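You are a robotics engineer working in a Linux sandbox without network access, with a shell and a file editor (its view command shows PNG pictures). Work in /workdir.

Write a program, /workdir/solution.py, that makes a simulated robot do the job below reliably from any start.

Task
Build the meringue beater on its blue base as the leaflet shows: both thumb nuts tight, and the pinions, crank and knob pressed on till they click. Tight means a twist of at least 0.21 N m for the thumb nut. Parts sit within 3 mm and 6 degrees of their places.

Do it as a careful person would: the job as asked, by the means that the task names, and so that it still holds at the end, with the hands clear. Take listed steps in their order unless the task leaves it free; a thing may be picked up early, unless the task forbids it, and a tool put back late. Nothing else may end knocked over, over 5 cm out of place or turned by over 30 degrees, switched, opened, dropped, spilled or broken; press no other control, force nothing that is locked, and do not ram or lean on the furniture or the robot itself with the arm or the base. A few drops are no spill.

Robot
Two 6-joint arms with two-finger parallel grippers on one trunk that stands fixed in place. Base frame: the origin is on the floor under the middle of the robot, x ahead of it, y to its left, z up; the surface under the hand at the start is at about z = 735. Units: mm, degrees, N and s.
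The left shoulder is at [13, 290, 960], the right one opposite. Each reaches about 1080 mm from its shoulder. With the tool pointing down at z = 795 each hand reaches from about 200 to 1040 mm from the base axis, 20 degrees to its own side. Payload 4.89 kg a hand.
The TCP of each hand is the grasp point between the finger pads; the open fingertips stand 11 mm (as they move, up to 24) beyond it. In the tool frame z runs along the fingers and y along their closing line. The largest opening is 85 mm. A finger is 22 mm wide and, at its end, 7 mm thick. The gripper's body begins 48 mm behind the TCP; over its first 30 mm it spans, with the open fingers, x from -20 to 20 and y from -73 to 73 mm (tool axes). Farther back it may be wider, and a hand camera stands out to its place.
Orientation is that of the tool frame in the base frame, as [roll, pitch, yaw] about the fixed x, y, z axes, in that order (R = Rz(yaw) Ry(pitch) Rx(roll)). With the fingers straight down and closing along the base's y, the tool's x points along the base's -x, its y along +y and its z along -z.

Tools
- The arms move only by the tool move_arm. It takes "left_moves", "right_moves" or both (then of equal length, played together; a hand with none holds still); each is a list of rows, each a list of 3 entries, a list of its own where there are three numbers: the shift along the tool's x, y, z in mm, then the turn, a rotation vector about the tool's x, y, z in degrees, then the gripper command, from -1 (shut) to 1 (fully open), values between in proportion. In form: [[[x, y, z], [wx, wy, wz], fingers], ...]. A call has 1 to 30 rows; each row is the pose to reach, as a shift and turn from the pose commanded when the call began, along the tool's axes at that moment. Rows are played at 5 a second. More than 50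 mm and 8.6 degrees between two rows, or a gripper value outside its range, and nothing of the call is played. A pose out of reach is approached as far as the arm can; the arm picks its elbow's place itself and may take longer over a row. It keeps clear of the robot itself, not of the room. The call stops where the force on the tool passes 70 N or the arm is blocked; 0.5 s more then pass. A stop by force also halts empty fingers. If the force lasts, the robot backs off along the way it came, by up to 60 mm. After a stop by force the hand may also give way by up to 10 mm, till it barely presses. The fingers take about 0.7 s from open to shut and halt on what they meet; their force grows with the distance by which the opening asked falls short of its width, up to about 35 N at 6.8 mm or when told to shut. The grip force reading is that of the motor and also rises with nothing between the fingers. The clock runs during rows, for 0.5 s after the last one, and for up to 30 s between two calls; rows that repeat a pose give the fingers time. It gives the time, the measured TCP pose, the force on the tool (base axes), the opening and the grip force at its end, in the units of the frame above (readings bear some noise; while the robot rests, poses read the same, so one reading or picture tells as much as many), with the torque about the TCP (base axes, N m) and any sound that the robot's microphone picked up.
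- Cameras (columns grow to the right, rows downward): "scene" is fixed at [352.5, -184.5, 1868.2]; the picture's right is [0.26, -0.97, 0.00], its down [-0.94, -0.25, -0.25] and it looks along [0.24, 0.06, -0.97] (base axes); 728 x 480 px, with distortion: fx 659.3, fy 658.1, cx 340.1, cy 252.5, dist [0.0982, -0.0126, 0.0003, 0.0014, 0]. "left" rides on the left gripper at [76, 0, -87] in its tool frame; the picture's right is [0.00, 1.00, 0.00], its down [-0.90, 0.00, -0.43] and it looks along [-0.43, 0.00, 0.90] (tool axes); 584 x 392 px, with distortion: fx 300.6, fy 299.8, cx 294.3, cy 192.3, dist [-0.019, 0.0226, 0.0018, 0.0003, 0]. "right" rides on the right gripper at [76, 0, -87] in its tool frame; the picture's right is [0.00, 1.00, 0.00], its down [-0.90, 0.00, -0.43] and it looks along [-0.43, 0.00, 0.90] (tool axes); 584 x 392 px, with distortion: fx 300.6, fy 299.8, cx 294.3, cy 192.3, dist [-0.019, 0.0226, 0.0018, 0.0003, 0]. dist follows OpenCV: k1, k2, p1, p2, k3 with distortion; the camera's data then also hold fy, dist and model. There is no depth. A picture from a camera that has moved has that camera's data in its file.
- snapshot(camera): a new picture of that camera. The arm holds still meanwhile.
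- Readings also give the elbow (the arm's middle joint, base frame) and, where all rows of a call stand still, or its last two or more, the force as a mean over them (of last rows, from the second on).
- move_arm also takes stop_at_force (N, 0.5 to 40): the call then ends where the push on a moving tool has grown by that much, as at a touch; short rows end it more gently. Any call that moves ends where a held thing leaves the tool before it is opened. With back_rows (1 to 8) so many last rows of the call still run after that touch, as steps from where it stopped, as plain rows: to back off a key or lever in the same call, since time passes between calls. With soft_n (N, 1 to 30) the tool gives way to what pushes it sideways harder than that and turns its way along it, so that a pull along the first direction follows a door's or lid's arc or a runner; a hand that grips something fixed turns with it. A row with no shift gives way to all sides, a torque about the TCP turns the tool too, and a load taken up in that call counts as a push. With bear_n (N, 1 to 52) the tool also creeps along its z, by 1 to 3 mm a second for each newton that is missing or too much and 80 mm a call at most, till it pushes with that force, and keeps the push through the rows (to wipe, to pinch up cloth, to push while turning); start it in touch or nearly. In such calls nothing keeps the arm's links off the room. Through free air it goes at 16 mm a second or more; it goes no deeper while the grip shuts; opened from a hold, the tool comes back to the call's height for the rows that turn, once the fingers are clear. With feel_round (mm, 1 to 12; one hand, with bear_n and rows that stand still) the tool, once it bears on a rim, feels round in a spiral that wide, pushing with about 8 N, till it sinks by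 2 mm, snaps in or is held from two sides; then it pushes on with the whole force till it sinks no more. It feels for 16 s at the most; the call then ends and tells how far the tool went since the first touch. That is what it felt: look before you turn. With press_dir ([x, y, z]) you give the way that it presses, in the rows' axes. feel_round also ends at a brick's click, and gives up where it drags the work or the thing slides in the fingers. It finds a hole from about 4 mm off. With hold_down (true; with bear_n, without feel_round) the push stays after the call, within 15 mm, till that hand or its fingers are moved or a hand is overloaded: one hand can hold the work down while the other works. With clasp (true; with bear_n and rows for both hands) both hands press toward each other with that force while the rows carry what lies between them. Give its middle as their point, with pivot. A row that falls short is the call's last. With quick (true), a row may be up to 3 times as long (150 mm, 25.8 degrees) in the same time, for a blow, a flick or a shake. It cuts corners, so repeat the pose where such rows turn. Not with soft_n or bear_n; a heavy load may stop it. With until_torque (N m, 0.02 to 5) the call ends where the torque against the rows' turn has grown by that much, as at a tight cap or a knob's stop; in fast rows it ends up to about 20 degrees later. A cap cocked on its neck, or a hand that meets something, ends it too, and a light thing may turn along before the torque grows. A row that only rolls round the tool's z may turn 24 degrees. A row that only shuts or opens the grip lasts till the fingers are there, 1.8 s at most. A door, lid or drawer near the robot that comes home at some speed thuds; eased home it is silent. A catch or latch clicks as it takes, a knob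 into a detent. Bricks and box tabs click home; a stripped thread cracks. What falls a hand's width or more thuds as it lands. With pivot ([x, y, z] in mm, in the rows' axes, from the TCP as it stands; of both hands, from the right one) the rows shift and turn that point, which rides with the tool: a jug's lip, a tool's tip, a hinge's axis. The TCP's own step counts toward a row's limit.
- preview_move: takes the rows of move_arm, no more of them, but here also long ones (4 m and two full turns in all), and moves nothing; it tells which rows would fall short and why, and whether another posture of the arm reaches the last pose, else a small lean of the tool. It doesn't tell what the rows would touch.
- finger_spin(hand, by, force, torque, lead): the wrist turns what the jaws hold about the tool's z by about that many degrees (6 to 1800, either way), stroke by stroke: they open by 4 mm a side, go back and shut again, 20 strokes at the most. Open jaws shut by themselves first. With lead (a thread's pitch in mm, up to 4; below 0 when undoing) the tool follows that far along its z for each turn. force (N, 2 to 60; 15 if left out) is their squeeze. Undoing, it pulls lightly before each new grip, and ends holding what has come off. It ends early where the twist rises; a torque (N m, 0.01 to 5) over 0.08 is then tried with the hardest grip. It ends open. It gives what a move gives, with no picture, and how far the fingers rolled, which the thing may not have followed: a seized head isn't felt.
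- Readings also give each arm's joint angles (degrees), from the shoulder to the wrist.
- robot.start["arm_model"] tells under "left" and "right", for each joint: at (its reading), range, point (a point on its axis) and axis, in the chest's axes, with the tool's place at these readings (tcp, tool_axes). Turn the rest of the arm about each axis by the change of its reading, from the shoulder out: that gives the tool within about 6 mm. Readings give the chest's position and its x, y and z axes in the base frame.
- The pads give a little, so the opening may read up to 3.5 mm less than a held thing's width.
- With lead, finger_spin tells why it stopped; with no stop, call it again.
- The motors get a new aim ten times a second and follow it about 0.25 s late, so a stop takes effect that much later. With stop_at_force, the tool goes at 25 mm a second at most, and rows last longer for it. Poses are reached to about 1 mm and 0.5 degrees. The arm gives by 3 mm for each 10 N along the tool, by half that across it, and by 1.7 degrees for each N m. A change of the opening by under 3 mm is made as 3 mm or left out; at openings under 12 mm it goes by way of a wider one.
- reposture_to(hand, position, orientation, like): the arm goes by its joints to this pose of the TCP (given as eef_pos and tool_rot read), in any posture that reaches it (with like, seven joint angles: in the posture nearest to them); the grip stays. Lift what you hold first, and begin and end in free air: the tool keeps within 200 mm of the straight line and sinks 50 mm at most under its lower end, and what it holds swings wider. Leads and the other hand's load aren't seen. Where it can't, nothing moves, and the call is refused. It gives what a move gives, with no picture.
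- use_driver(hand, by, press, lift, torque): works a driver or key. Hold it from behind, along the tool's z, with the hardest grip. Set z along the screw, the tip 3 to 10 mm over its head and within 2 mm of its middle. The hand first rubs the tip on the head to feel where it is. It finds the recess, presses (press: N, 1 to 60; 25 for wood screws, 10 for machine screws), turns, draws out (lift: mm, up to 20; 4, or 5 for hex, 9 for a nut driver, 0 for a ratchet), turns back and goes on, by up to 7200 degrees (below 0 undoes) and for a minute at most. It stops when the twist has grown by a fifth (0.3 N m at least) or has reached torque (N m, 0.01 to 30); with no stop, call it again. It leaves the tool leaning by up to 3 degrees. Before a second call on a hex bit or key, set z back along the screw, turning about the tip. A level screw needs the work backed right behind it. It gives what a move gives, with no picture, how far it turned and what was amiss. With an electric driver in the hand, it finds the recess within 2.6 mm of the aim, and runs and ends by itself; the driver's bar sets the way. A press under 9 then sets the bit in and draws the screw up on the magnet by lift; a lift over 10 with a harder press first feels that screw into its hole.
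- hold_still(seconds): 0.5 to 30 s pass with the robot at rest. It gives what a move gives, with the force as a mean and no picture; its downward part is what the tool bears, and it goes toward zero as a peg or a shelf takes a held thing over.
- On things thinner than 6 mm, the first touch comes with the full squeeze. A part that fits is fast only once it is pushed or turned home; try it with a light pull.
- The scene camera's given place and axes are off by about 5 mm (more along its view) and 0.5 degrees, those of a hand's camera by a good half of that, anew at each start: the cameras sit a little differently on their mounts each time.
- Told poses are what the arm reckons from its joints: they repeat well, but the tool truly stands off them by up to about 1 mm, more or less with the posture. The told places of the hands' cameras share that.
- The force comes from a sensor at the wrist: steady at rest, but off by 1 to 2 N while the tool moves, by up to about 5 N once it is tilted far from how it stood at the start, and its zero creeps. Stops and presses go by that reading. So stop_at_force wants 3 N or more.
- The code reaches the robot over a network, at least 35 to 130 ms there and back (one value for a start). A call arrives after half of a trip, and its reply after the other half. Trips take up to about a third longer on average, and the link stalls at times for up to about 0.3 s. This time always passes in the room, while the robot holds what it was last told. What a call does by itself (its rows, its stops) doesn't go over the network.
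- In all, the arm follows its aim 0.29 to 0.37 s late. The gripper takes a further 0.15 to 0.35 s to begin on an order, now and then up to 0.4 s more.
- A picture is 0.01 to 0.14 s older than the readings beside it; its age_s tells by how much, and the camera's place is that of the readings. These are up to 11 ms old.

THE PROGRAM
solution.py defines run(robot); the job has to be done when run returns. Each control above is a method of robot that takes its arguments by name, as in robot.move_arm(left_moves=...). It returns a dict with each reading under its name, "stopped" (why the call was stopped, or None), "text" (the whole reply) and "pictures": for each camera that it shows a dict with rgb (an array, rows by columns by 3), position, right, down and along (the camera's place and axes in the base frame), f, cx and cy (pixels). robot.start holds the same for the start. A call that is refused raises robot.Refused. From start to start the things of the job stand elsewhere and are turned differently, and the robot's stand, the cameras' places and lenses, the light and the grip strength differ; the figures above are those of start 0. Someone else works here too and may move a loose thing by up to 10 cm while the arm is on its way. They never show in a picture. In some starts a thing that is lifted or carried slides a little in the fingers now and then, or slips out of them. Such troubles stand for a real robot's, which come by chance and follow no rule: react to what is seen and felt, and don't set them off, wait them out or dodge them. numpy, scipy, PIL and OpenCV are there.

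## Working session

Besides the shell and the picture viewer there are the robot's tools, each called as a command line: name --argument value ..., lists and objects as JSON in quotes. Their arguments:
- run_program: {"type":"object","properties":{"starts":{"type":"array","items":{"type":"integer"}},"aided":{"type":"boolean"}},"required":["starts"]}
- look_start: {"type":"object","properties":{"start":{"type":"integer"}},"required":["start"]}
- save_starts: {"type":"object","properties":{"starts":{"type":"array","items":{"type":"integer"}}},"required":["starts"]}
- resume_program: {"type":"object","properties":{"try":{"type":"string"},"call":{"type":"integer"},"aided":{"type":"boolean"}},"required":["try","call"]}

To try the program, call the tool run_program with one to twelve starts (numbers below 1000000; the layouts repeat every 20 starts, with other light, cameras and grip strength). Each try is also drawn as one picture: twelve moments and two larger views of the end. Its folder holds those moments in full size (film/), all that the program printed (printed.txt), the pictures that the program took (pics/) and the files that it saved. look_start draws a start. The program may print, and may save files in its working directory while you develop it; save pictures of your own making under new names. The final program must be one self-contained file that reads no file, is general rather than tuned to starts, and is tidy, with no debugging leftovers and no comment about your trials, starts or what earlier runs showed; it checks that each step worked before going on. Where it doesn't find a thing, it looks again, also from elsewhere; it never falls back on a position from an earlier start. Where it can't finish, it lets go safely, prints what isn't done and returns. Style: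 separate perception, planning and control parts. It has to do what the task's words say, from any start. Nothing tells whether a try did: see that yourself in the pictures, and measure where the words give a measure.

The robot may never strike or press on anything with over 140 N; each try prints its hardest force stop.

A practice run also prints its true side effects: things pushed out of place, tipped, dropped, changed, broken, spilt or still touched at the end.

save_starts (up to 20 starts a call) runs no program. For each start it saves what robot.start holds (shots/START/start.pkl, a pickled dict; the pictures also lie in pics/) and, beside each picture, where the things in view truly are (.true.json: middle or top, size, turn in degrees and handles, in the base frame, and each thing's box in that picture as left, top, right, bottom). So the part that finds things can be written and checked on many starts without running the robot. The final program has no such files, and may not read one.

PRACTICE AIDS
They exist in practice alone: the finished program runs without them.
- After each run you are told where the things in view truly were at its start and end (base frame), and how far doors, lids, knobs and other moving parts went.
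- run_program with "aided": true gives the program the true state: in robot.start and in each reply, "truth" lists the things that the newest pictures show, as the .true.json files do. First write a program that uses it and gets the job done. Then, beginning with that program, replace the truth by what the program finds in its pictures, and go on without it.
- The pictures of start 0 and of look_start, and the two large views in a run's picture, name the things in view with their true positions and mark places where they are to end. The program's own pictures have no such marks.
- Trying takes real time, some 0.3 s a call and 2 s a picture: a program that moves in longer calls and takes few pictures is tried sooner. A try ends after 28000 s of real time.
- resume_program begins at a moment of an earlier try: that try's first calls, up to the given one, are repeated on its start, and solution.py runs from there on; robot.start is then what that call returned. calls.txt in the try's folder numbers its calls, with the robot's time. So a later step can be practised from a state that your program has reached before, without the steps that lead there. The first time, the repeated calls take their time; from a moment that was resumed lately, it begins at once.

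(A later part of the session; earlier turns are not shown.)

```bash
cd /workdir && cat src/40_planning.py src/45_moves.py
```

```text
# ----------------------------------------------------------------------------
# Planning, part 1: what an arm reaches and what it would touch
# ----------------------------------------------------------------------------

ROW_SHIFT, ROW_TURN = 46.0, 8.0
FAR = 60.0                  # gaps wider than this all count the same
TRAVEL_HEIGHT = 235.0       # long ways pass this far above the bench
BACK_OFF = 60.0             # the hand waits this far back along its fingers
STRAIGHT = 20.0             # and covers so much of that way exactly along them
TRUNK = np.array([130.0, 330.0, 905.0])     # how far the robot's body reaches ahead, aside and up


class Arm:
    """An arm's kinematics. Its six coordinates are the azimuth of its plane, the wrist's radius and
    height in that plane, the tool's elevation in the plane and sway out of it, and the tool's roll."""

    UPPER_ARM, FOREARM, OFFSET, WRIST, HAND, STRETCH = 425.0, 392.0, 134.0, 100.0, 242.0, 811.0
    RADII = np.r_[np.full(7, 62.0), 52, 52, 52, 54, 56, 60, 70]

    def __init__(self, side):
        self.side = side
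        self.root = np.array([60.0, 420.0 * side, 960.0])

    @staticmethod
    def axes(azimuth, elevation):
        """Outward along the plane, across it, and along the middle link of the wrist."""
        out = np.stack([np.cos(azimuth), np.sin(azimuth), np.zeros_like(azimuth)], -1)
        return out, np.cross(UP, out), np.cos(elevation)[:, None] * out + np.sin(elevation)[:, None] * UP

    def coordinates(self, tools):
        x, z = tools[:, :3, 0], tools[:, :3, 2]
        d = tools[:, :3, 3] - self.HAND * z - self.root
        azimuth = np.arctan2(d[:, 1], d[:, 0]) + np.arcsin(self.side * self.OFFSET / np.maximum(norm(d[:, :2]), 135))
        elevation = np.arctan2(z[:, 0] * np.cos(azimuth) + z[:, 1] * np.sin(azimuth), -z[:, 2])
        out, across, link = self.axes(azimuth, elevation)
        wrist = d - self.WRIST * link
        sway = np.arcsin(np.clip((z * across).sum(1), -1, 1))
        roll = np.arctan2((x * np.cross(z, link)).sum(1), -(x * link).sum(1))
        return np.c_[np.degrees(azimuth), (wrist * out).sum(1), wrist[:, 2], np.degrees([elevation, sway, roll]).T]

    def tools(self, q):
        out, across, link = self.axes(np.radians(q[:, 0]), np.radians(q[:, 3]))
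        sway, roll = np.radians(q[:, 4:5]), np.radians(q[:, 5:6])
        z = np.cos(sway) * np.cross(across, link) + np.sin(sway) * across
        x = np.sin(roll) * np.cross(z, link) - np.cos(roll) * link
        tools = np.tile(np.eye(4), (len(q), 1, 1))
        tools[:, :3, :3] = np.stack([x, np.cross(z, x), z], -1)
        tools[:, :3, 3] = (self.root + q[:, 1:2] * out + q[:, 2:3] * UP - self.side * self.OFFSET * across
                           + self.WRIST * link + self.HAND * z)
        return tools

    def reaches(self, q, leeway=0.0):
        """Which postures are within the arm's limits. Those on the way may use some of the margin."""
        stretch = np.hypot(q[:, 1], q[:, 2])
        angles = np.c_[-self.side * q[:, 0] - 55, -56 - q[:, 3], q[:, 3] - 85, np.abs(q[:, 4:]) - (58, 168)]
        return ((stretch <= self.STRETCH + 1.5 + leeway) & (stretch > 240 - 3 * leeway) & (q[:, 1] > 60 - 3 * leeway)
                & (angles < leeway).all(1))

    def effort(self, q):
        """How awkward postures are."""
        stretch = np.hypot(q[:, 1], q[:, 2])
        return (np.maximum(stretch - 760, 0) / 40 + stretch / 1000 + (q[:, 5] / 150) ** 4
                + np.maximum(-q[:, 3], 0) / 40 + np.abs(q[:, 4]) / 60)

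    def balls(self, q):
        """The middles of balls, of sizes RADII, that cover the wrist and the forearm."""
        out, across, link = self.axes(np.radians(q[:, 0]), np.radians(q[:, 3]))
        stretch = np.hypot(q[:, 1], q[:, 2])
        cosine = (self.UPPER_ARM ** 2 + stretch ** 2 - self.FOREARM ** 2) / (2 * self.UPPER_ARM * stretch)
        rise = (np.arctan2(q[:, 2], q[:, 1]) + np.arccos(np.clip(cosine, -1, 1)))[:, None]
        elbow = self.root + self.UPPER_ARM * (np.cos(rise) * out + np.sin(rise) * UP)
        first = self.root + q[:, 1:2] * out + q[:, 2:3] * UP
        second = first - self.side * self.OFFSET * across
        third = second + self.WRIST * link
        links = [(third, second, 2), (second, first, 4), (first, elbow, 7)]
        return np.concatenate([np.linspace(*ends, axis=1, endpoint=False) for ends in links] + [elbow[:, None]], 1)

    def drawn_in(self, q):
        """The postures with the wrist drawn in as far as the arm's length demands."""
        radius = np.minimum(q[:, 1], np.sqrt(np.maximum(self.STRETCH ** 2 - q[:, 2] ** 2, 0)))
        return np.c_[q[:, 0], radius, q[:, 2:]]

    def nearest(self, tools):
        """The tool pose, or poses, drawn in likewise."""
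        return self.tools(self.drawn_in(self.coordinates(tools.reshape(-1, 4, 4)))).reshape(tools.shape)

    def backed_off(self, tools):
        return self.nearest(tools @ shift(z=-BACK_OFF))


@lru_cache(maxsize=None)
def hand_balls(opening):
    """Balls (x, y, z, radius) in the tool frame that cover the gripper and its camera."""
    y, tip = opening / 2, fingertip(opening)
    finger = [(x, y + t, tip - back, 0) for x in np.linspace(-PAD_WIDTH / 2, PAD_WIDTH / 2, 5)
              for t in (0, PAD_THICKNESS) for back in (0, 6, 14, 24, PAD_LENGTH)]
    finger += [(0, y + 6.5, tip - back, 7.5) for back in (13, 21, 29)]
    finger += [(0, y + 17, tip - 47, 18), (0, y / 2 + 30, -60, 25), (0, 45, -84, 31), (0, 15, -70, 27)]
    body = [(0, 0, -108, 45), (0, 0, -150, 48), (0, 0, -195, 50), (82, 0, -100, 30), (50, 0, -112, 23),
            (-42, 0, -102, 31)]
    return np.vstack([finger, np.array(finger) * (1, -1, 1, 1), body])


def load_balls(kind, held):
    """The same for a thing that is held."""
    skin = kind.shape.skin[::len(kind.shape.skin) // 260 + 1]
    return np.c_[apply(held, skin), np.zeros(len(skin))]


def spread(tools, balls):
    return np.einsum('pij,nj->pni', tools[:, :3, :3], balls[:, :3]) + tools[:, None, :3, 3]


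def gaps_to(bodies, points, radii):
    """For each row of balls, the least gap between them and the bodies."""
    flat, sizes = points.reshape(-1, 3), np.tile(radii, len(points))
    least = np.full(len(flat), FAR)
    for body in bodies:
        corners = apply(body.pose, body.kind.shape.corners)
        outside = np.maximum(corners.min(0) - flat, flat - corners.max(0)).max(1)
        near = np.flatnonzero(outside - sizes < least)
        if len(near):
            least[near] = np.minimum(least[near], body.distance(flat[near]) - sizes[near])
    return least.reshape(len(points), -1).min(1)


def gaps(scene, arm, tools, opening, ignore=(), leeway=0.0):
    """At each tool pose, the arm's gap to things, walls and trunk, and to the bench; -FAR out of reach."""
    q = arm.coordinates(tools)
    ok = arm.reaches(q, leeway)
    things, bench = np.full(len(q), -FAR), np.full(len(q), -FAR)
    if ok.any():
        balls = hand_balls(round(opening))
        points = np.concatenate([spread(tools[ok], balls), arm.balls(q[ok])], 1)
        radii = np.r_[balls[:, 3], arm.RADII]
        to_trunk = norm(np.maximum(np.where((0, 1, 0), np.abs(points), points) - TRUNK, 0))
        things[ok] = np.minimum(gaps_to([b for b in scene.bodies if b not in ignore], points, radii),
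                                (np.minimum(scene.bench.to_walls(points), to_trunk) - radii).min(1))
        bench[ok] = (points[..., 2] - radii).min(1) - scene.floor
    return things, bench


def distrust(scene, tools):
    """A cost for tool poses that are like those at which something has just gone wrong."""
    costs = np.zeros(len(tools))
    for T in scene.shunned:
        costs += 5 * ((np.abs(tools - T)[:, :3, :3].max((1, 2)) < 0.35) & (norm((tools - T)[:, :3, 3]) < 130))
    return costs


def load_gaps(scene, tools, load, held):
    """At each tool pose, a held body's gap to the other things and the bench."""
    points = spread(tools, load_balls(load.kind, held))
    others = [body for body in scene.bodies if body is not load]
    return np.minimum(gaps_to(others, points, np.zeros(points.shape[1])), points[..., 2].min(1) - BENCH_Z)


def route(scene, arm, start, goal, opening, load=None, held=None):
    """Rows that lead from one tool pose to another, slowly where they pass close to something."""
    ends = np.array([start, goal])
    q_ends = arm.coordinates(ends)
    balls = np.vstack([hand_balls(round(opening))] + ([load_balls(load.kind, held)] if load else []))
    lowest = (spread(ends, balls)[..., 2] - balls[:, 3]).min(1) - BENCH_Z
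    long_way = norm((goal - start)[:2, 3]) > 160
    best = None
    for top in (TRAVEL_HEIGHT, 280, 330) + ((190, 140) if long_way else (0, lowest.max(), lowest.max() + 50, 190)):
        high = q_ends + np.outer(np.maximum(top - lowest, 0), [0, 0, 1, 0, 0, 0])
        corners = [q_ends[0], high[0], high[1], q_ends[1]]
        q = np.vstack([np.linspace(a, b, int(np.abs((b - a) / (0.7, 8, 8, 2, 2, 4)).max()) + 2)
                       for a, b in zip(corners, corners[1:])])
        tools = arm.tools(arm.drawn_in(q))
        free = np.minimum(*gaps(scene, arm, tools, opening, [load], leeway=5))
        if load:
            free = np.minimum(free, load_gaps(scene, tools, load, held))
        leaving = norm(tools[:, :3, 3] - start[:3, 3]) < 25
        if free[-1] <= 0 or (free < np.where(leaving, min(free[0] - 1, 3), min(free[-1] - 1, 3))).any():
            continue
        steps = np.linalg.inv(tools[:-1]) @ tools[1:]
        room = np.minimum(minimum_filter1d(free, 5), 12 + norm(tools[:, :3, 3] - goal[:3, 3]))
        stride = np.clip(6 + 0.9 * room[1:], 6, ROW_SHIFT)
        spans = np.maximum(norm(steps[:, :3, 3]) / stride,
                           np.degrees(Rotation.from_matrix(steps[:, :3, :3]).magnitude()) / ROW_TURN)
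        clock = np.r_[0, np.cumsum(spans + 1e-6)]
        cost = clock[-1] + 2 * spans[free[1:] < 15].sum() + 100 * (long_way and top < TRAVEL_HEIGHT)
        if best is None or cost < best[0]:
            best = cost, clock, tools
    if best is None:
        return None
    _, clock, tools = best
    at = np.interp(np.linspace(0, clock[-1], int(clock[-1]) + 2)[1:-1], clock, np.arange(len(clock)))
    return [blend(tools[int(i)], tools[int(i) + 1], i % 1) for i in at] + [goal]


def viewpoints(scene, arm, point, distance, marks=None, ignore=()):
    """Tool poses, the best first, from which the open hand's camera sees a point and the marks round it."""
    azimuth = np.degrees(np.arctan2(*(point - arm.root)[1::-1]))
    sight = (turn(y=10) @ NOMINAL_MOUNT)[:3, 2]
    options = [(lean, farther, turn(z=azimuth) @ turn(y=-lean) @ turn(z=roll) @ turn(y=180))
               for lean in (0, 15, 30) for farther in (1, 1.3, 1.7) for roll in range(-150, 151, 30)]
    tools = np.array([shift(*point) @ T @ shift(*(-sight * distance * farther - NOMINAL_MOUNT[:3, 3]))
                      for _, farther, T in options])
    free = np.min([gaps(scene, arm, tools, opening) for opening in (0, FULL_OPENING / 2, FULL_OPENING)], axis=(0, 1))
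    costs = (np.array([lean / 20 + 4 * (farther - 1) for lean, farther, _ in options])
             + arm.effort(arm.coordinates(tools)) + np.maximum(30 - free, 0) / 8 + distrust(scene, tools))
    chosen = [i for i in np.argsort(costs) if free[i] > 12][:24]
    marks = point[None] if marks is None else marks
    others = [body for body in scene.bodies if body not in ignore]
    for i in chosen:
        costs[i] += 12 * (1 - in_sight((tools[i] @ NOMINAL_MOUNT)[:3, 3], marks, others).mean())
    return [(costs[i], tools[i]) for i in sorted(chosen, key=lambda i: costs[i])]
# ----------------------------------------------------------------------------
# Planning, part 2: which hand takes a part how, and where it is set down between
# ----------------------------------------------------------------------------

REGRIP_COST = 7.0


@dataclass(eq=False)
class Spot:
    """A pose for a part, and the height from which it is lowered there."""
    pose: np.ndarray
    rise: float = 20.0
    seat: bool = False
    risk: float = 0.0
    settled: np.ndarray = None      # the pose that it falls into, where that is another one


@dataclass(eq=False)
class Move:
    """One carry of a part."""
    cost: float
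    body: Body
    arm: Arm
    grip: Grip
    pick: np.ndarray
    spot: Spot


def cheapest(moves):
    return min((move for move in moves if move and np.isfinite(move.cost)), key=lambda move: move.cost, default=None)


def stance(scene, arm, body, spot, grip, ignore=()):
    """The cost and the tool pose of the best way to hold a part at a spot, or (inf, None)."""
    spins = np.arange(0, 360, 15) if body.kind.round or grip.width == 0 else (0,)
    tools = np.array([spot.pose @ turn(z=spin) for spin in spins]) @ inverse(grip.held)
    lifted = [shift(z=spot.rise * t) @ tools for t in (0.5, 1)]
    usable = arm.reaches(arm.coordinates(tools)) & arm.reaches(arm.coordinates(lifted[1])) & (tools[:, 2, 2] < -0.4)
    tools, lifted = tools[usable], [poses[usable] for poses in lifted]
    if not len(tools):
        return np.inf, None
    ignore = [body, *ignore]
    ways = [(tools @ shift(z=-back), grip.opening) for back in (STRAIGHT / 2, STRAIGHT)]
    ways += [(arm.nearest(tools @ shift(z=-back)), grip.opening) for back in (2 * STRAIGHT, BACK_OFF)]
    ways += [(tools @ shift(z=fingertip(grip.width) - fingertip(grip.opening)), grip.opening), (tools, grip.width)]
    ways += [(poses, grip.width) for poses in lifted]
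    found = np.array([gaps(scene, arm, poses, opening, ignore) for poses, opening in ways])
    things, bench = found[:, 0].min(0), found[:, 1].min(0)
    costs = (arm.effort(arm.coordinates(lifted[1])) + np.degrees(np.arccos(-tools[:, 2, 2].clip(-1, 1))) / 25
             + 8 * np.maximum(1 - things / 14, 0) ** 2 + np.maximum(1 - things / FAR, 0) + distrust(scene, tools))
    costs[(things < 0.5) | (bench < 0.7)] = np.inf
    if not np.isfinite(costs).any():
        return np.inf, None
    return costs.min() + spot.seat * grip.lean / 12, tools[costs.argmin()]


def lifts_freely(scene, body, ignore=()):
    """Whether no loose part lies on a body, or stands where it would be brushed on the way up."""
    heights = np.r_[6, 12, np.arange(20, 150, 8)]
    points = spread(np.array([shift(z=height) for height in heights]), load_balls(body.kind, body.pose))
    others = [b for b in scene.bodies if b is not body and b not in ignore and b.loose]
    return (gaps_to(others, points, np.zeros(points.shape[1])) > np.where(heights < 20, 0, 4)).all()


def free_places(scene, body, count=3):
    """Roomy points of the bench, within easy reach of both hands and apart from each other."""
    grid = np.array([(x, y, BENCH_Z) for x in np.arange(360, 900, 20.0) for y in np.arange(-420, 421, 20.0)])
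    columns = grid[:, None] + np.outer([4, 12, 20, 50, 120], UP)
    room = scene.bench.to_edge(grid) - 30
    for other in scene.bodies:
        if other is not body:
            room = np.minimum(room, other.distance(columns.reshape(-1, 3)).reshape(len(grid), -1).min(1))
    low, high = body.kind.shape.bounds
    room = room - (high - low)[:2].max() / 2
    merit = np.where(room > 25, np.minimum(room, 90) - 0.12 * norm(grid[:, :2] - (560, 0)), -np.inf)
    places = []
    while len(places) < count and np.isfinite(merit.max()):
        places.append(grid[merit.argmax()])
        merit[norm(grid - places[-1]) < 150] = -np.inf
    return places


def bench_spots(scene, body):
    """Where and how a part could be set down to be taken anew."""
    spots, shape = [], body.kind.shape
    rests = [rest for rest in body.kind.rests + body.kind.tumbles if rest.risk is not None]
    for place, rest, angle in product(free_places(scene, body), rests, (0, 90, 180, 270)):
        for tip in rest.tips:
            if angle and body.kind.round and tilt(rest.pose) + abs(tip) < 10:
                continue
            settled = shift(*place) @ turn(z=angle) @ rest.pose
            raised = shift(z=-apply(turn(x=tip), shape.skin)[:, 2].min()) @ turn(x=tip)
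            spots.append(Spot(settled @ raised, risk=rest.risk, settled=settled if tip else None))
    return spots


def next_move(scene, arms, body, seat, aside=False, ignore=()):
    """The first carry of the cheapest series that brings a part to its seat, or None.
    With `aside`, that first carry ends on the bench."""
    if not lifts_freely(scene, body, ignore):
        return None
    turning = body.kind.turning if body.kind in scene.fallen else []
    holds = list(product(arms, body.kind.grips + turning))

    def table(spot):
        return np.array([np.inf if spot.seat and grip in turning
                         else stance(scene, arm, body, spot, grip, ignore)[0] + grip.risk / 2 for arm, grip in holds])

    here = Spot(body.pose)
    picks = table(here)
    if not np.isfinite(picks).any():
        return None
    spots, tables, onward = [seat], [table(seat)], np.zeros(1)
    if aside or (picks + tables[0]).min() > REGRIP_COST + 4:
        spots += bench_spots(scene, body)
        tables += [table(spot) for spot in spots[1:]]
        leaving = [t if spot.settled is None else table(Spot(spot.settled)) for t, spot in zip(tables, spots)]
        carries = (np.array(leaving)[:, None] + np.array(tables)).min(2)
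        carries += np.array([REGRIP_COST + spot.risk for spot in spots])[:, None]
        onward = np.r_[0, np.full(len(spots) - 1, 1000.0 if aside else np.inf)]
        for _ in range(2):
            onward = np.minimum(onward, (carries + onward).min(1))
        if aside:
            onward[0] = np.inf
    costs = picks + np.array(tables) + onward[:, None]
    if not np.isfinite(costs).any():
        return None
    spot, hold = np.unravel_index(costs.argmin(), costs.shape)
    arm, grip = holds[hold]
    return Move(costs.min(), body, arm, grip, stance(scene, arm, body, here, grip, ignore)[1], spots[spot])


def blocker(scene, arms, body, seat):
    """The loose part that has to be moved before this one can be brought to its seat, or None."""
    near = [other for other in scene.bodies if other is not body and other.loose]
    near.sort(key=lambda other: other.distance(apply(body.pose, body.kind.shape.skin)).min())
    for count in range(1, 4):
        if next_move(scene, arms, body, seat, ignore=near[:count]):
            return near[count - 1]
    return None


def move_aside(scene, arms, body):
    """A carry that takes a part to a free place on the bench, or None."""
    step = next(step for step in STEPS if step.kind is body.kind)
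    return next_move(scene, arms, body, Spot(scene.base.pose @ shift(*step.seat), step.rise, seat=True), aside=True)


def plan_drag(scene, arms, body):
    """A slide of a flat part, under the shut fingertips, to a place with room round it; or None."""
    others, moves = [other for other in scene.bodies if other is not body], []
    for arm in arms if body.kind.drag else ():
        cost, tool = stance(scene, arm, body, Spot(body.pose), body.kind.drag)
        for distance, angle in product((30, 50, 80, 120), range(0, 360, 20)) if tool is not None else ():
            path = np.array([shift(*apply(turn(z=angle), (way, 0, 0))) for way in np.linspace(0, distance, 13)])
            points = spread(path, load_balls(body.kind, body.pose))
            free = gaps_to(others, points, np.zeros(points.shape[1]))
            if (free.min() > min(free[0], 3) - 0.5 and free[-1] > 15 and scene.bench.to_edge(points).min() > 30
                    and gaps(scene, arm, path @ tool, 0, [body])[0].min() > 1):
                moves.append(Move(cost + distance / 20 - min(free[-1], 40) / 5, body, arm, body.kind.drag, tool,
                                  Spot(path[-1] @ body.pose, rise=0)))
    return cheapest(moves)


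def plan_step(scene, arms, step):
    """The next carry toward a step of the leaflet, or None."""
    seat = Spot(scene.seat(step), step.rise, seat=True)
    parts = [body for body in scene.all(step.kind) if body.loose]
    blockers = filter(None, (blocker(scene, arms, body, seat) for body in parts))
    return (cheapest(next_move(scene, arms, body, seat) for body in parts)
            or cheapest(move_aside(scene, arms, body) for body in blockers)
            or cheapest(plan_drag(scene, arms, body) for body in parts))


def hemmed_in(scene, arms):
    """The parts that would be hard to take once the beater has grown beside them."""
    result = []
    for body in scene.bodies:
        turns = [index for index, step in enumerate(STEPS) if step.kind is body.kind]
        if turns and norm((body.middle - scene.base.middle)[:2]) < 220:
            later = copy(scene)
            later.bodies = [other for other in scene.bodies if not other.loose]
            later.bodies += [Body(step.kind, scene.base.pose @ shift(*step.seat)) for step in STEPS[:turns[-1]]]
            if all(stance(later, arm, body, Spot(body.pose), grip)[0] > 8 for arm in arms for grip in body.kind.grips):
                result.append(body)
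    return result


def out_of_reach(arms, base):
    """How far the base's pose puts the farthest press or turn beyond the reach of an upright hand."""
    tools = np.array([base @ shift(*step.seat) @ shift(z=step.rise + 2) @ inverse(grip.held)
                      for step in STEPS for grip in (step.press, step.screw) if grip])
    return np.min([norm(arm.coordinates(tools)[:, 1:3]) - arm.STRETCH for arm in arms], axis=0).max()


def tow_goal(scene, arms):
    """The nearest pose of the base in which all of the beater is within reach."""
    for distance, angle in product(range(4, 150, 2), (0, 15, -15, 30, -30, 45, -45)):
        goal = shift(*apply(turn(z=angle), (-distance, 0, 0))) @ scene.base.pose
        if out_of_reach(arms, goal) < -4:
            break
    return goal


def plan_tow(scene, arms, goal):
    """A pull on the post that is farthest from its place at the goal, or on the leading one; or None."""
    base, moves = scene.base, []
    for arm, grip in product(arms, BASE.grips):
        post, tool = apply(base.pose, grip.point), base.pose @ inverse(grip.held)
        way = (apply(goal, grip.point) - post) * (1, 1, 0)
        spot = Spot(shift(*way) @ base.pose, rise=0)
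        if abs(tool[:3, 1] @ unit(way)) > 0.8 and gaps(scene, arm, tool[None], grip.opening)[0] > 2:
            cost = stance(scene, arm, base, Spot(base.pose), grip)[0] + stance(scene, arm, base, spot, grip)[0]
            moves.append(Move(cost - norm(way) - 0.1 * (post - base.middle) @ unit(way), base, arm, grip, tool, spot))
    return cheapest(moves)


def plan_hold(scene, arms, step, choice):
    """The best of the given grips on a part that is on the beater, with its arm and tool pose; or None."""
    body, moves = scene.built[step.name], []
    spot = Spot(shift(*body.pose[:3, 3]) @ turn(z=heading(body.pose)), rise=5, seat=True)
    for arm, grip in product(arms, choice):
        cost, tool = stance(scene, arm, body, spot, grip, [scene.built.get(step.host)])
        moves.append(Move(cost + grip.risk, body, arm, grip, tool, spot))
    return cheapest(moves)
```

```bash
cd /workdir && cat src/37_scene.py
```

```text
# ----------------------------------------------------------------------------
# Perception, part 3: keeping track of where everything is
# ----------------------------------------------------------------------------

SEARCH_ORDER = (LEAFLET, BASE, DECK, RACK, SEAL, GEAR, BRIDGE, JAR, NUT, PINION, WHISK, CRANK, BLOCK, KNOB)
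MOVED_BY = 110.0            # someone may move a thing this far


class Scene:
    """What is believed about the bench and the things on it."""

    def __init__(self):
        self.bench = Bench(*WHOLE_AREA)
        self.bodies = []
        self.built = {}             # the body that fills each step so far
        self.beater_lost = False
        self.floor = BENCH_Z        # the height that the arms stay above
        self.shunned = []           # tool poses at which something has just gone wrong
        self.fallen = set()         # the kinds of which a part has fallen

    def all(self, kind):
        return [body for body in self.bodies if body.kind is kind]

    def lacks(self, kind):
        return len(self.all(kind)) < kind.count

    def others(self, body):
        carrier = BRIDGE_REST if body.kind is BRIDGE else None
        return [other for other in self.bodies if other is not body and other.kind is not carrier]

    @property
    def base(self):
        return self.all(BASE)[0]

    @property
    def beater(self):
        return [self.base, *self.built.values()]

    def unknown_height(self):
        """The height of the tallest thing that has not been found."""
        return max([kind.shape.bounds[1][2] for kind in (BASE, JAR, WHISK, RACK) if self.lacks(kind)] + [0])

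    def put(self, body, T):
        """Notes that a body has been seen on the bench at T."""
        body.pose, body.built_in = T, body.kind is BASE
        if body not in self.bodies:
            self.bodies.append(body)
        if body.kind is BRIDGE and T[2, 3] > BENCH_Z + 10 and BRIDGE not in self.fallen:
            self.bodies = [other for other in self.bodies if other.kind is not BRIDGE_REST]
            self.bodies.append(Body(BRIDGE_REST, T @ shift(z=-16)))

    def drop(self, body):
        """Notes that a body has fallen, with a first guess at its pose."""
        rest = max(body.kind.rests, key=lambda rest: rest.pose[2, :3] @ body.pose[2, :3])
        self.fallen.add(body.kind)
        self.put(body, shift(*body.middle[:2], BENCH_Z) @ rest.pose)

    def forget(self, body):
        if body.loose:
            self.bodies.remove(body)

    def build_in(self, step, body):
        body.built_in, self.built[step.name] = True, body

    def take_out(self, step):
        self.built.pop(step.name).built_in = False

    def move_beater(self, motion):
        for body in self.beater:
            body.pose = motion @ body.pose

    def seat(self, step):
        """The pose that a step's part has in the beater as it stands."""
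        T = self.base.pose @ shift(*step.seat)
        if step.host:
            T[:2, 3] = apply(self.built[step.host].pose, np.subtract(step.seat, STEP_NAMED[step.host].seat))[:2]
        return T

    def overview(self, pictures, low, high, known):
        """The pictures laid over an area, with the known bodies left out."""
        low = np.clip(low, self.bench.low, self.bench.high - MOVED_BY)
        overview = Overview(pictures, low, np.clip(high, low + MOVED_BY, self.bench.high))
        if not self.lacks(LEAFLET):
            overview.confine(self.bench)
        for body in known:
            overview.hide(body)
        return overview

    def detect(self, overview, kind, others):
        return (detect_fallen if kind in self.fallen else detect)(overview, kind, others)


def find_near(scene, body, pictures, others):
    """The pose at which the pictures show a body on the bench near its last place, or None."""
    reach = MOVED_BY + body.kind.shape.size / 2
    overview = scene.overview(pictures, body.middle[:2] - reach, body.middle[:2] + reach, others)
    found = [T for score, T in scene.detect(overview, body.kind, others)
             if score >= 0.88 * body.kind.sure and not overlaps(Body(body.kind, T), others)]
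    return found[0] if found else None


def refit_loose(scene, body, picture, earlier):
    """The small motion that brings a loose body onto a new picture, or None if it is not there."""
    others = scene.others(body)
    backing, T = settle(body.kind, body.pose, [picture], others, radius=4.5)
    expected = support(body.kind, body.pose, earlier, others)
    if backing < np.clip(0.55 * expected, 0.15, 0.25) or norm(Body(body.kind, T).middle - body.middle) > 4:
        return None
    return fit([Body(body.kind, T)], [picture] + earlier, resting_freedom(body.kind, T), others) @ T @ inverse(body.pose)


def track_beater(scene, pictures):
    """Fits the beater to the pictures. Returns whether it is there."""
    base = scene.base
    scene.move_beater(shift(*base.pose[:2, 3], BENCH_Z) @ turn(z=heading(base.pose)) @ inverse(base.pose))
    loose = [body for body in scene.bodies if body not in scene.beater]
    firm = [body for body in scene.beater if body.kind in (BASE, DECK, BRIDGE)]
    rest = [body for body in scene.bodies if body not in firm]
    motion = fit(firm, pictures, np.array([2, 2, 0.6, 0.05, 0.05, 1.5]), rest, reaches=(6, 4, 3, 2, 1.5, 1.5))
    moved = [Body(body.kind, motion @ body.pose) for body in scene.beater]
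    backing = max(support(body.kind, body.pose, pictures, [b for b in moved if b is not body] + loose)
                  for body in moved if body.kind in (BASE, DECK))
    if backing >= 0.4:
        scene.move_beater(motion)
    return backing >= 0.4


def find_beater(scene, pictures):
    """Finds the beater anew after it has been moved. Returns whether that worked."""
    base = scene.base
    loose = [body for body in scene.bodies if body not in scene.beater]
    reach = MOVED_BY + base.kind.shape.size / 2
    overview = scene.overview(pictures, base.middle[:2] - reach, base.middle[:2] + reach, loose)
    for _, T in detect(overview, BASE, loose)[:3]:
        turned = heading(T) - heading(base.pose)
        motion = T @ turn(z=wrap(turned, 180) - turned) @ inverse(base.pose)
        scene.move_beater(motion)
        if track_beater(scene, pictures):
            return True
        scene.move_beater(inverse(motion))
    return False


def refit_built(scene, body, pictures, freedom):
    """The pose that the pictures give for a part in the beater."""
    others, T = scene.others(body), body.pose
    centre = apply(T, (0, 0, 118 if body.kind is WHISK else body.kind.shape.middle[2]))
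    if body.kind.round and body.kind.rests[0].period:
        T = search(body.kind, T, pictures, others, 1.5, np.arange(0, body.kind.rests[0].period, 3))[0]
    return fit([Body(body.kind, T)], pictures, freedom, others, centre=centre) @ T


def refit_host(scene, step, pictures):
    """Fits the part on which a step's part is centred, taking it to stand level on its own seat."""
    body = scene.built[step.host]
    body.pose = shift(*body.pose[:2, 3], scene.seat(STEP_NAMED[step.host])[2, 3]) @ turn(z=heading(body.pose))
    if body.kind is CRANK and len(pictures) > 1:
        body.pose = search(CRANK, body.pose, pictures, scene.others(body), 1.5, spins=np.arange(0, 360, 3))[0]
    body.pose = refit_built(scene, body, pictures, np.array([1, 1, 0.3, 0.3, 0.3, 6 if body.kind is CRANK else 0.5]))


def find_seat(scene, step, pictures):
    """Brings the beater, and in it the place for a step's part, up to date. Returns whether it is there."""
    before = scene.seat(step)
    if not (track_beater(scene, pictures) or find_beater(scene, pictures)):
        return False
    if step.host and step.name not in scene.built:
        refit_host(scene, step, pictures)
    change, sight = (scene.seat(step) - before)[:3, 3], unit(before[:3, 3] - pictures[0].eye)
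    if len(pictures) == 1 and sight[2] > -0.7 and norm(change) < 4:     # one flat view tells little about distance
        scene.move_beater(shift(*(-(change @ sight) * sight)))
    return True


def shows_built(scene, step, pictures):
    """Whether the pictures show a step's part on the beater. Where they do, its pose is brought up to date."""
    body = scene.built[step.name]
    before, body.pose = body.pose, refit_built(scene, body, pictures, np.array([1, 1, 2, 1, 1, 2]))
    others = scene.others(body)
    if min(support(body.kind, body.pose, pictures, others), colour_share(body.kind, body.pose, pictures, others)) > 0.2:
        return True
    body.pose = before
    return False


def sits_well(scene, step, slack):
    """Whether a step's part is in its place, at most `slack` too high."""
    T = scene.built[step.name].pose
    x, y, z = (T - scene.seat(step))[:3, 3]
    return np.hypot(x, y) < 4 and -4.5 < z < slack and tilt(T) < 6


def seen_in_hand(picture, kind, held, grip_point):
    """The pose in the tool frame of a held part. It changes only where the picture clearly shows
    that the part has slid or swung between the pads."""
    T, across = picture.tool @ held, picture.tool[:3, 1]
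    centre, down = apply(T, grip_point), -unit(UP - across * across[2])
    slides = np.array([a * down + b * np.cross(down, across) for a in np.arange(-3, 10.1, 0.5) for b in range(-5, 6)])
    options = [(support(kind, T, [picture]) + 0.08, T)]
    for swings, play, doubt in (((0,), 0.01, 0), ((-20, -14, -9, -5, 5, 9, 14, 20), 1.5, 0.15)):
        guesses = []
        for swing in swings:
            swung = about(centre, turn(*(swing * across))) @ T
            scores = edge_scores(picture, kind, swung, (), slides, 0.8, 300)[0] - 0.01 * norm(slides)
            guesses.append((scores.max(), shift(*slides[scores.argmax()]) @ swung))
        guess = max(guesses, key=lambda option: option[0])[1]
        fitted = fit([Body(kind, guess)], [picture], np.array([0.8, 0.2, 0.8, 0.05, play, 0.05]),
                     reaches=(3, 2, 1.5, 1.5), axes=picture.tool[:3, :3], centre=centre) @ guess
        options.append((support(kind, fitted, [picture]) - doubt, fitted))
    return inverse(picture.tool) @ max(options, key=lambda option: option[0])[1]
```

```bash
cd /workdir && cat src/20_parts.py
```

```text
# ----------------------------------------------------------------------------
# The things of the job. A part's frame has its origin under its axis, with z
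# up, x along the line of the posts and y toward the back as it sits in the
# finished beater.
# ----------------------------------------------------------------------------

BENCH_Z = 735.0
PLATE_Z = 14.8              # the top of the base's plate
POST_X = 82.0
WHISK_X, WHISK_Y = 21.0, -12.0
GEAR_Y = 19.7
CRANK_THROW = 48.0
RACK_HOLE_X = 34.0
PAD_WIDTH, PAD_LENGTH, PAD_THICKNESS = 22.0, 37.5, 7.5
FULL_OPENING = 85.2


def fingertip(opening):
    """How far the fingertips stand beyond the TCP."""
    return float(np.interp(opening, [0, 10, 21, 32, 43, 54, 64, 75, 85.3],
                           [24.1, 24.4, 24.2, 23.4, 22.1, 20.2, 17.8, 14.6, 10.9]))


@dataclass(eq=False)
class Grip:
    """A way to hold a part."""
    held: np.ndarray        # the part's pose in the tool frame
    point: tuple            # of the part, between the pads
    width: float
    opening: float          # of the jaws on the way in and out
    lean: float             # of the tool, from the part's axis
    risk: float

    def spun(self, held):
        """The same grip on a round part that is turned about its axis."""
        return replace(self, held=held, point=apply(inverse(held) @ self.held, self.point))


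def grips(point, width, depths, closing=90.0, room=16.0, flips=(0,), risk=0.0, axis=np.eye(4)):
    """Grips on a point of a part. depths: for each lean, how far the point lies inside the fingertips.
    axis: turns the direction from which the leans count."""
    result = []
    for flip, (lean, depth) in product(flips, depths.items()):
        for signed in sorted({lean, -lean}):
            tool = shift(*point) @ axis @ turn(z=closing - 90 + flip) @ turn(y=180 + signed)
            tool = tool @ shift(z=depth - fingertip(width))
            result.append(Grip(inverse(tool), point, width, min(width + room, FULL_OPENING), lean, risk))
    return result


def pressing(height, y=0):
    """The shut fingertips, upright on a part's top."""
    return grips((0, y, height), 0, {0: 0}, room=0)[0]


@dataclass(eq=False)
class Rest:
    """A way in which a part stays on the bench."""
    pose: np.ndarray        # above a point of the bench
    level: float            # the height at which its colour shows
    period: float = 360.0   # it looks the same after this turn; 0 where it is round
    risk: float = None      # of setting it down this way; None where that is never done
    depth: float = 1.0      # how far above `level` it adds to the coloured patch
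    tips: tuple = (0,)      # it falls into this rest when let go at these angles about its x axis
    floor: float = 0.0      # the height of what it lies on


@dataclass(eq=False)
class Kind:
    name: str
    shape: Shape
    colour: str
    rests: list
    sure: float             # the score from which a sighting of it is believed
    count: int = 1
    round: bool = False
    grips: list = field(default_factory=list)
    tumbles: list = field(default_factory=list)     # further rests, which it takes only by a fall
    turning: list = field(default_factory=list)     # further grips, good only for turning it over
    marks: dict = field(default_factory=dict)       # points just under its skin whose colours tell which way up it is
    drag: Grip = None                               # how it is slid away from where it cannot be taken

    @cached_property
    def landings(self):
        """All rests that a fall may end in, on the bench or, for a small part, on the base's plate."""
        rests = self.rests + self.tumbles
        return rests + [replace(rest, pose=shift(z=PLATE_Z) @ rest.pose, level=rest.level + PLATE_Z, risk=None,
                                floor=PLATE_Z) for rest in rests if self.shape.size < 90]


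def lying(shape, roll):
    """The pose in which a shape rests on the bench once it is turned by `roll`."""
    x, y, _ = apply(roll, shape.middle)
    return shift(-x, -y, -apply(roll, shape.skin)[:, 2].min()) @ roll


def teeth(count, root, tip):
    middle = (root + tip) / 2
    tooth = np.array([(root, -1.58), (middle, -1.58), (tip, -0.8), (tip, 0.8), (middle, 1.58), (root, 1.58)])
    return np.vstack([tooth @ turn(z=360 * k / count)[:2, :2].T for k in range(count)])


def base_kind():
    shape = Shape(3.0).extruded(hull(*[(i * 80, j * 40, 26) for i in (1, -1) for j in (1, -1)]), 3, PLATE_Z)
    shape.turned([(52.4, 14.8), (55, 14.8), (55, 20.6), (52.4, 20.6)], rims=(1, 2, 3), sides=False)
    for x in (POST_X, -POST_X):
        shape.turned([(0, 14.8), (10, 14.8), (9, 20.7), (6.9, 20.7), (6.9, 132), (3.9, 132), (3.9, 186.8),
                      (2.8, 188), (0, 188)], rims=(1, 2, 4, 6), x=x)
    by_post = [grip for x, closing in product((POST_X, -POST_X), (0, 45, 90, 135))
               for grip in grips((x, 0, 42), 13.8, {44: 6}, closing, flips=(0, 180))]
    return Kind('base', shape, 'blue', [Rest(pose(), 14, 180)], 1.15, grips=by_post)


def jar_kind():
    shape = Shape(3.0).turned([(0, 0), (49.5, 0), (50, 112), (47.5, 112), (47, 4), (0, 4)], sides=False)
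    for z, radius in ((30.6, 49.5), (55.6, 49.5), (81.7, 49.5), (110.5, 49.5)):
        shape.line(circle(0, 0, radius), z)
    return Kind('jar', shape, 'glass', [Rest(pose(), 110.5, 0, 0)], 0.52, round=True,
                grips=grips((0, 48.1, 100), 4, {0: 14, 15: 14, 30: 14}, room=22, flips=(0, 180)))


def seal_kind():
    shape = Shape(2.5).turned([(45.5, 7), (50.5, 7), (50.5, 0), (53, 0), (53, 12), (45.5, 12)],
                              rims=(0, 3, 4, 5))
    return Kind('seal', shape, 'red', [Rest(pose(), 11, 0, 0, tips=(0, 70))], 1.05, round=True,
                grips=grips((0, 48.6, 9), 8.8, {0: 6.5, 15: 4.5}, room=13, flips=(0, 180)),
                tumbles=[Rest(lying(shape, turn(y=180)), 8, 0)],
                turning=grips((0, 48.6, 2), 8.8, {125: -2}, room=16, flips=(0, 180)))


def deck_kind():
    outline = hull((POST_X, 0, 13), (-POST_X, 0, 13), (0, 0, 56.5))
    shape = Shape(2.5).extruded(outline, 0, 8, [(x, WHISK_Y, 17.5) for x in (WHISK_X, -WHISK_X)])
    for x in (POST_X, -POST_X):
        shape.turned([(5.7, 8), (10.5, 8), (10.5, 34), (5.7, 34)], rims=(1, 2, 3), x=x)
    shape.turned([(5.2, 8), (8.3, 8), (8.3, 18), (5.2, 18)], rims=(1, 2, 3), y=GEAR_Y)
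    return Kind('deck', shape, 'blue', [Rest(pose(), 7, risk=0)], 1.15,
                grips=grips((0, WHISK_Y, 4), 14.5, {0: 2.5}, closing=0, room=9, flips=(0, 180))
                + grips((0, GEAR_Y, 14), 16.6, {0: 4.5, 20: 1}, flips=(0, 180), risk=6))


def whisk_kind():
    shape = Shape(1.5).turned([(0, 0), (6, 1), (13, 14), (15, 27), (13.7, 39), (3, 68), (0, 68)], sides=False)
    shape.turned([(0, 68), (2.5, 68), (2.5, 107.5), (15.3, 107.5), (16.6, 109), (16.6, 115.5), (20.1, 115.5),
                  (20.1, 118.3), (7, 118.3), (7, 123.3), (4, 123.3), (4, 138.6), (2.8, 140), (0, 140)],
                 rims=(3, 6, 7, 8, 9, 11))
    rests = [Rest(pose(), 117, 0, 15), Rest(lying(shape, turn(y=86.7)), 20, risk=1),
             Rest(lying(shape, turn(y=93)), 24)]
    return Kind('whisk', shape, 'grey', rests, 0.95, 2, True,
                grips((0, 0, 132), 8, {0: 7, 15: 6, 30: 3.8, 42: 1.9})
                + grips((0, 0, 88), 5, {87: 12, 107: 11}, risk=1))


def pinion_kind():
    outline = teeth(11, 7.7, 12.35)
    shape = Shape(0.8).extruded(outline, 0, 10, [(0, 0, 4.7)])
    shape.ribs = np.array([(x, y, z) for x, y in outline[norm(outline) > 12] for z in np.arange(0.4, 10, 0.8)])
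    shape.turned([(4.7, 10), (8, 10), (8, 16), (4.7, 16)], rims=(2, 3))
    tumbles = [Rest(lying(shape, turn(y=180)), 15, 360 / 11),
               Rest(shift(z=-1.5) @ lying(shape, turn(y=90)), 6, risk=1, depth=14),
               Rest(shift(z=-1.4) @ lying(shape, turn(y=111)), 6, depth=14)]
    return Kind('pinion', shape, 'yellow', [Rest(pose(), 9, 360 / 11, 0, tips=(0, 20))], 0.6, 2, True,
                grips((0, 0, 9), 21, {0: 7, 15: 4.5, 30: 2}), tumbles,
                grips((0, 0, 6), 21, {65: 0.5}) + grips((0, 0, 5), 21, {90: 5, 135: 2.5}))


def gear_kind():
    holes = [(x, y, 4.5) for x, y in circle(0, 0, 15.47, 6)]
    shape = Shape(1.2).extruded(teeth(30, 25.25, 28.9), 15.4, 24.2, holes)
    shape.turned([(0, 0), (4, 0), (4, 15.4), (0, 15.4)])
    shape.turned([(0, 24.2), (5.5, 24.2), (5.5, 41.6), (3.53, 42.6), (3.53, 55), (2.5, 56), (0, 56)], rims=(1, 2, 4))
    rests = [Rest(pose(), 23, 60, 8), Rest(lying(shape, turn(y=31.8)), 8, risk=2, depth=26),
             Rest(lying(shape, turn(y=129)), 6, depth=42)]
    return Kind('gear', shape, 'red', rests, 0.6, round=True,
                grips=grips((0, 0, 35), 11, {0: 8.5, 15: 6, 30: 3.8}) + grips((0, 0, 41), 11, {85: 10}, risk=2))


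def bridge_kind():
    outline = hull((POST_X, 0, 12.1), (-POST_X, 0, 12.1), (0, GEAR_Y, 15.8))
    shape = Shape(2.0).extruded(outline, 0, 6, [(POST_X, 0, 5.75), (-POST_X, 0, 5.75), (0, GEAR_Y, 6.4)])
    by_arm = [grip for side in (1, -1) for x, y, width, skew in ((45, 5.2, 38, 8), (88, 0, 25.4, 0))
              for grip in grips((side * x, y, 3), width, {0: 1.8}, 90 - side * skew, 12, (0, 180), risk=x / 10)]
    return Kind('bridge', shape, 'grey', [Rest(shift(z=16), 21), Rest(pose(), 5, risk=0)], 1.25,
                grips=grips((0, 11.7, 3), 47.6, {0: 5, 15: 3}, flips=(0, 180))
                + grips((0, 11.7, 3), 47.6, {0: 1.8}, flips=(0, 180), risk=2), turning=by_arm, drag=pressing(6, y=6))


def nut_kind():
    shape = Shape(1.0).turned([(3.9, 0), (7, 0), (7, 6), (13.8, 6), (13.8, 15.2), (13, 16), (3.9, 16)], rims=(3, 4, 6))
    tumbles = [Rest(lying(shape, turn(y=180)), 9, 0), Rest(lying(shape, turn(y=90)), 8, risk=1, depth=16),
               Rest(lying(shape, turn(y=40)), 6, depth=16)]
    marks = {'yellow': rings((5.5, 0.7), (6.3, 3)), 'grey': rings((6, 15.3), (11, 15.3), (10.5, 6.7), (13.1, 11))}
    return Kind('nut', shape, 'grey', [Rest(pose(), 15, 0, 0)], 1.15, 2, True,
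                grips((0, 0, 11), 27.6, {0: 8, 15: 6, 30: 4}), tumbles,
                grips((0, 0, 11), 27.6, {45: 2.5, 90: 6}) + grips((0, 0, 6), 27.6, {135: 1.5}), marks)


def crank_kind():
    shape = Shape(1.0).turned([(4.4, 0), (10, 0), (10, 19), (8.6, 20), (0, 20)], rims=(0, 1, 2))
    shape.extruded(rectangle(8.7, -5.1, CRANK_THROW - 6.2, 5.1), 0, 7.8)
    shape.turned([(0, 0), (8, 0), (8, 9), (2.4, 9), (2.4, 26), (0, 26)], rims=(1, 2, 4), x=CRANK_THROW)
    sides = [Rest(lying(shape, turn(x=90 * s) @ turn(z=-2.4 * s)), 10, risk=1) for s in (1, -1)]
    upright = grips((0, 0, 11), 20, {0: 8.5, 15: 6}, flips=(0, 180))
    slanted = grips((0, 0, 21.3), 20, {70: 4.8}, closing=0, room=12, flips=(0, 180), risk=1)
    endwise = [grip for side in (90, -90)
               for grip in grips((0, 0, 10), 20, {0: 7.5, 22: 4}, flips=(0, 180), risk=1, axis=turn(x=side))]
    return Kind('crank', shape, 'grey', sides + [Rest(pose(), 7, risk=0, tips=(0, 22, -22))], 1.2,
                grips=upright + slanted + endwise)


def knob_kind():
    shape = Shape(1.0).turned([(3, 0), (8.3, 0), (8, 5.8), (11.65, 18), (12.5, 25), (10.5, 32.1), (5, 35.3), (0, 36)],
                              rims=(0, 1, 5))
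    depths = {0: 12, 20: 9, 40: 4.6, 55: 6.5, 62: 6.5, 68: 8.3, 75: 8, 82: 10, 93: 9, 105: 7}
    return Kind('knob', shape, 'rough', [Rest(lying(shape, turn(y=81.5)), 13, risk=1), Rest(pose(), 25, 0, 3)],
                0.9, round=True, grips=grips((0, 0, 24), 25, depths))


def rack_kind():
    shape = Shape(4.0).extruded(rectangle(-67.5, -38, 67.5, 38), 0, 7)
    shape.extruded(rectangle(-67.5, -26, 67.5, 26), 122, 130, [(x, 0, 17.7) for x in (RACK_HOLE_X, -RACK_HOLE_X)])
    for x in (-67.5, 60.5):
        shape.extruded(rectangle(x, -26, x + 7, 26), 7, 122, edges=False, corners=True)
    return Kind('rack', shape, 'grey', [Rest(pose(), 6, 180)], 0.95)


def block_kind():
    shape = Shape(2.0).extruded(rectangle(-23, -23, 23, 23), 0, 18, [(0, 0, 4.5)])
    return Kind('block', shape, 'wood', [Rest(pose(), 17, 90)], 1.15)


def bridge_rest_kind():
    shape = Shape(3.0).extruded(rectangle(-104, -15, 104, 27), 0, 5)
    for x in (-61, 49):
        shape.extruded(rectangle(x, -15, x + 12, 27), 5, 16)
    return Kind('bridge rest', shape, 'wood', [], np.inf)


def leaflet_kind():
    shape = Shape(8.0).extruded(rectangle(-210.5, 0, 210.5, 300), -3, 0)
    return Kind('leaflet', shape, 'foreign', [Rest(shift(z=4.5) @ turn(x=60), 4, depth=250)], 1.2)


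BASE, JAR, SEAL, DECK, WHISK = base_kind(), jar_kind(), seal_kind(), deck_kind(), whisk_kind()
PINION, GEAR, BRIDGE, NUT = pinion_kind(), gear_kind(), bridge_kind(), nut_kind()
CRANK, KNOB, RACK, BLOCK = crank_kind(), knob_kind(), rack_kind(), block_kind()
BRIDGE_REST, LEAFLET = bridge_rest_kind(), leaflet_kind()


@dataclass(eq=False)
class Body:
    """A thing and where it is believed to be."""
    kind: Kind
    pose: np.ndarray
    built_in: bool = False

    @property
    def middle(self):
        return apply(self.pose, self.kind.shape.middle)

    @property
    def loose(self):
        """Whether it is a part that still waits to be built in."""
        return bool(self.kind.grips) and not self.built_in

    def distance(self, points, reach=np.inf):
        return self.kind.shape.distance(apply(inverse(self.pose), points), reach)


@dataclass(eq=False)
class Step:
    """One part of the leaflet."""
    name: str
    kind: Kind
    seat: tuple             # of the part's origin, in the frame of the base
    rise: float             # this far above its seat it is still free of the beater
    slack: float = 2.5      # this far above its seat it may come to rest when lowered
    host: str = None        # the earlier part that it is centred on, where not the base
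    probe: bool = False     # it would swing in the fingers if dragged, so it is tried at several spots instead
    push: float = 0.0       # with this force it is pushed down before it is let go
    press: Grip = None      # how it is pressed home
    screw: Grip = None      # how it is screwed tight


STEPS = [
    Step('jar', JAR, (0, 0, 15), 12),
    Step('seal', SEAL, (0, 0, 120), 14, 8, 'jar'),
    Step('deck', DECK, (0, 0, 132), 63, 2.5, push=17),
    Step('left whisk', WHISK, (-WHISK_X, WHISK_Y, 24.5), 123, 3, 'deck'),
    Step('right whisk', WHISK, (WHISK_X, WHISK_Y, 24.5), 123, 3, 'deck'),
    Step('left pinion', PINION, (-WHISK_X, WHISK_Y, 148), 23, 5, 'left whisk', press=pressing(16)),
    Step('right pinion', PINION, (WHISK_X, WHISK_Y, 148), 23, 5, 'right whisk', press=pressing(16)),
    Step('drive gear', GEAR, (0, GEAR_Y, 134), 23, 3, 'deck'),
    Step('bridge', BRIDGE, (0, 0, 166), 31, 3),
    Step('left thumb nut', NUT, (-POST_X, 0, 172), 23, 11, screw=NUT.grips[0]),
    Step('right thumb nut', NUT, (POST_X, 0, 172), 23, 11, screw=NUT.grips[0]),
    Step('crank', CRANK, (0, GEAR_Y, 176), 21, 7, 'bridge', press=pressing(20)),
    Step('knob', KNOB, (CRANK_THROW, GEAR_Y, 185), 24, 8, 'crank', probe=True, press=pressing(36)),
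]
STEP_NAMED = {step.name: step for step in STEPS}


def finger_blocks(opening):
    """The corners, in the tool frame, of convex blocks that make up the fingers."""
    y, tip = opening / 2, fingertip(opening)
    pad = rectangle(y, tip - PAD_LENGTH, y + PAD_THICKNESS, tip)
    bone = rectangle(y + 6, tip - 40, y + 14, tip - 6)
    links = [(y - 1, tip - 42), (y + 14, tip - 37), (y + 34, tip - 45), (y / 2 + 54, -66), (y / 2 - 1, -66)]
    return [np.array([(x, side * u, v) for u, v in outline for x in (-half, half)])
            for outline, half in ((pad, PAD_WIDTH / 2), (bone, 8), (links, 19)) for side in (1, -1)]
```

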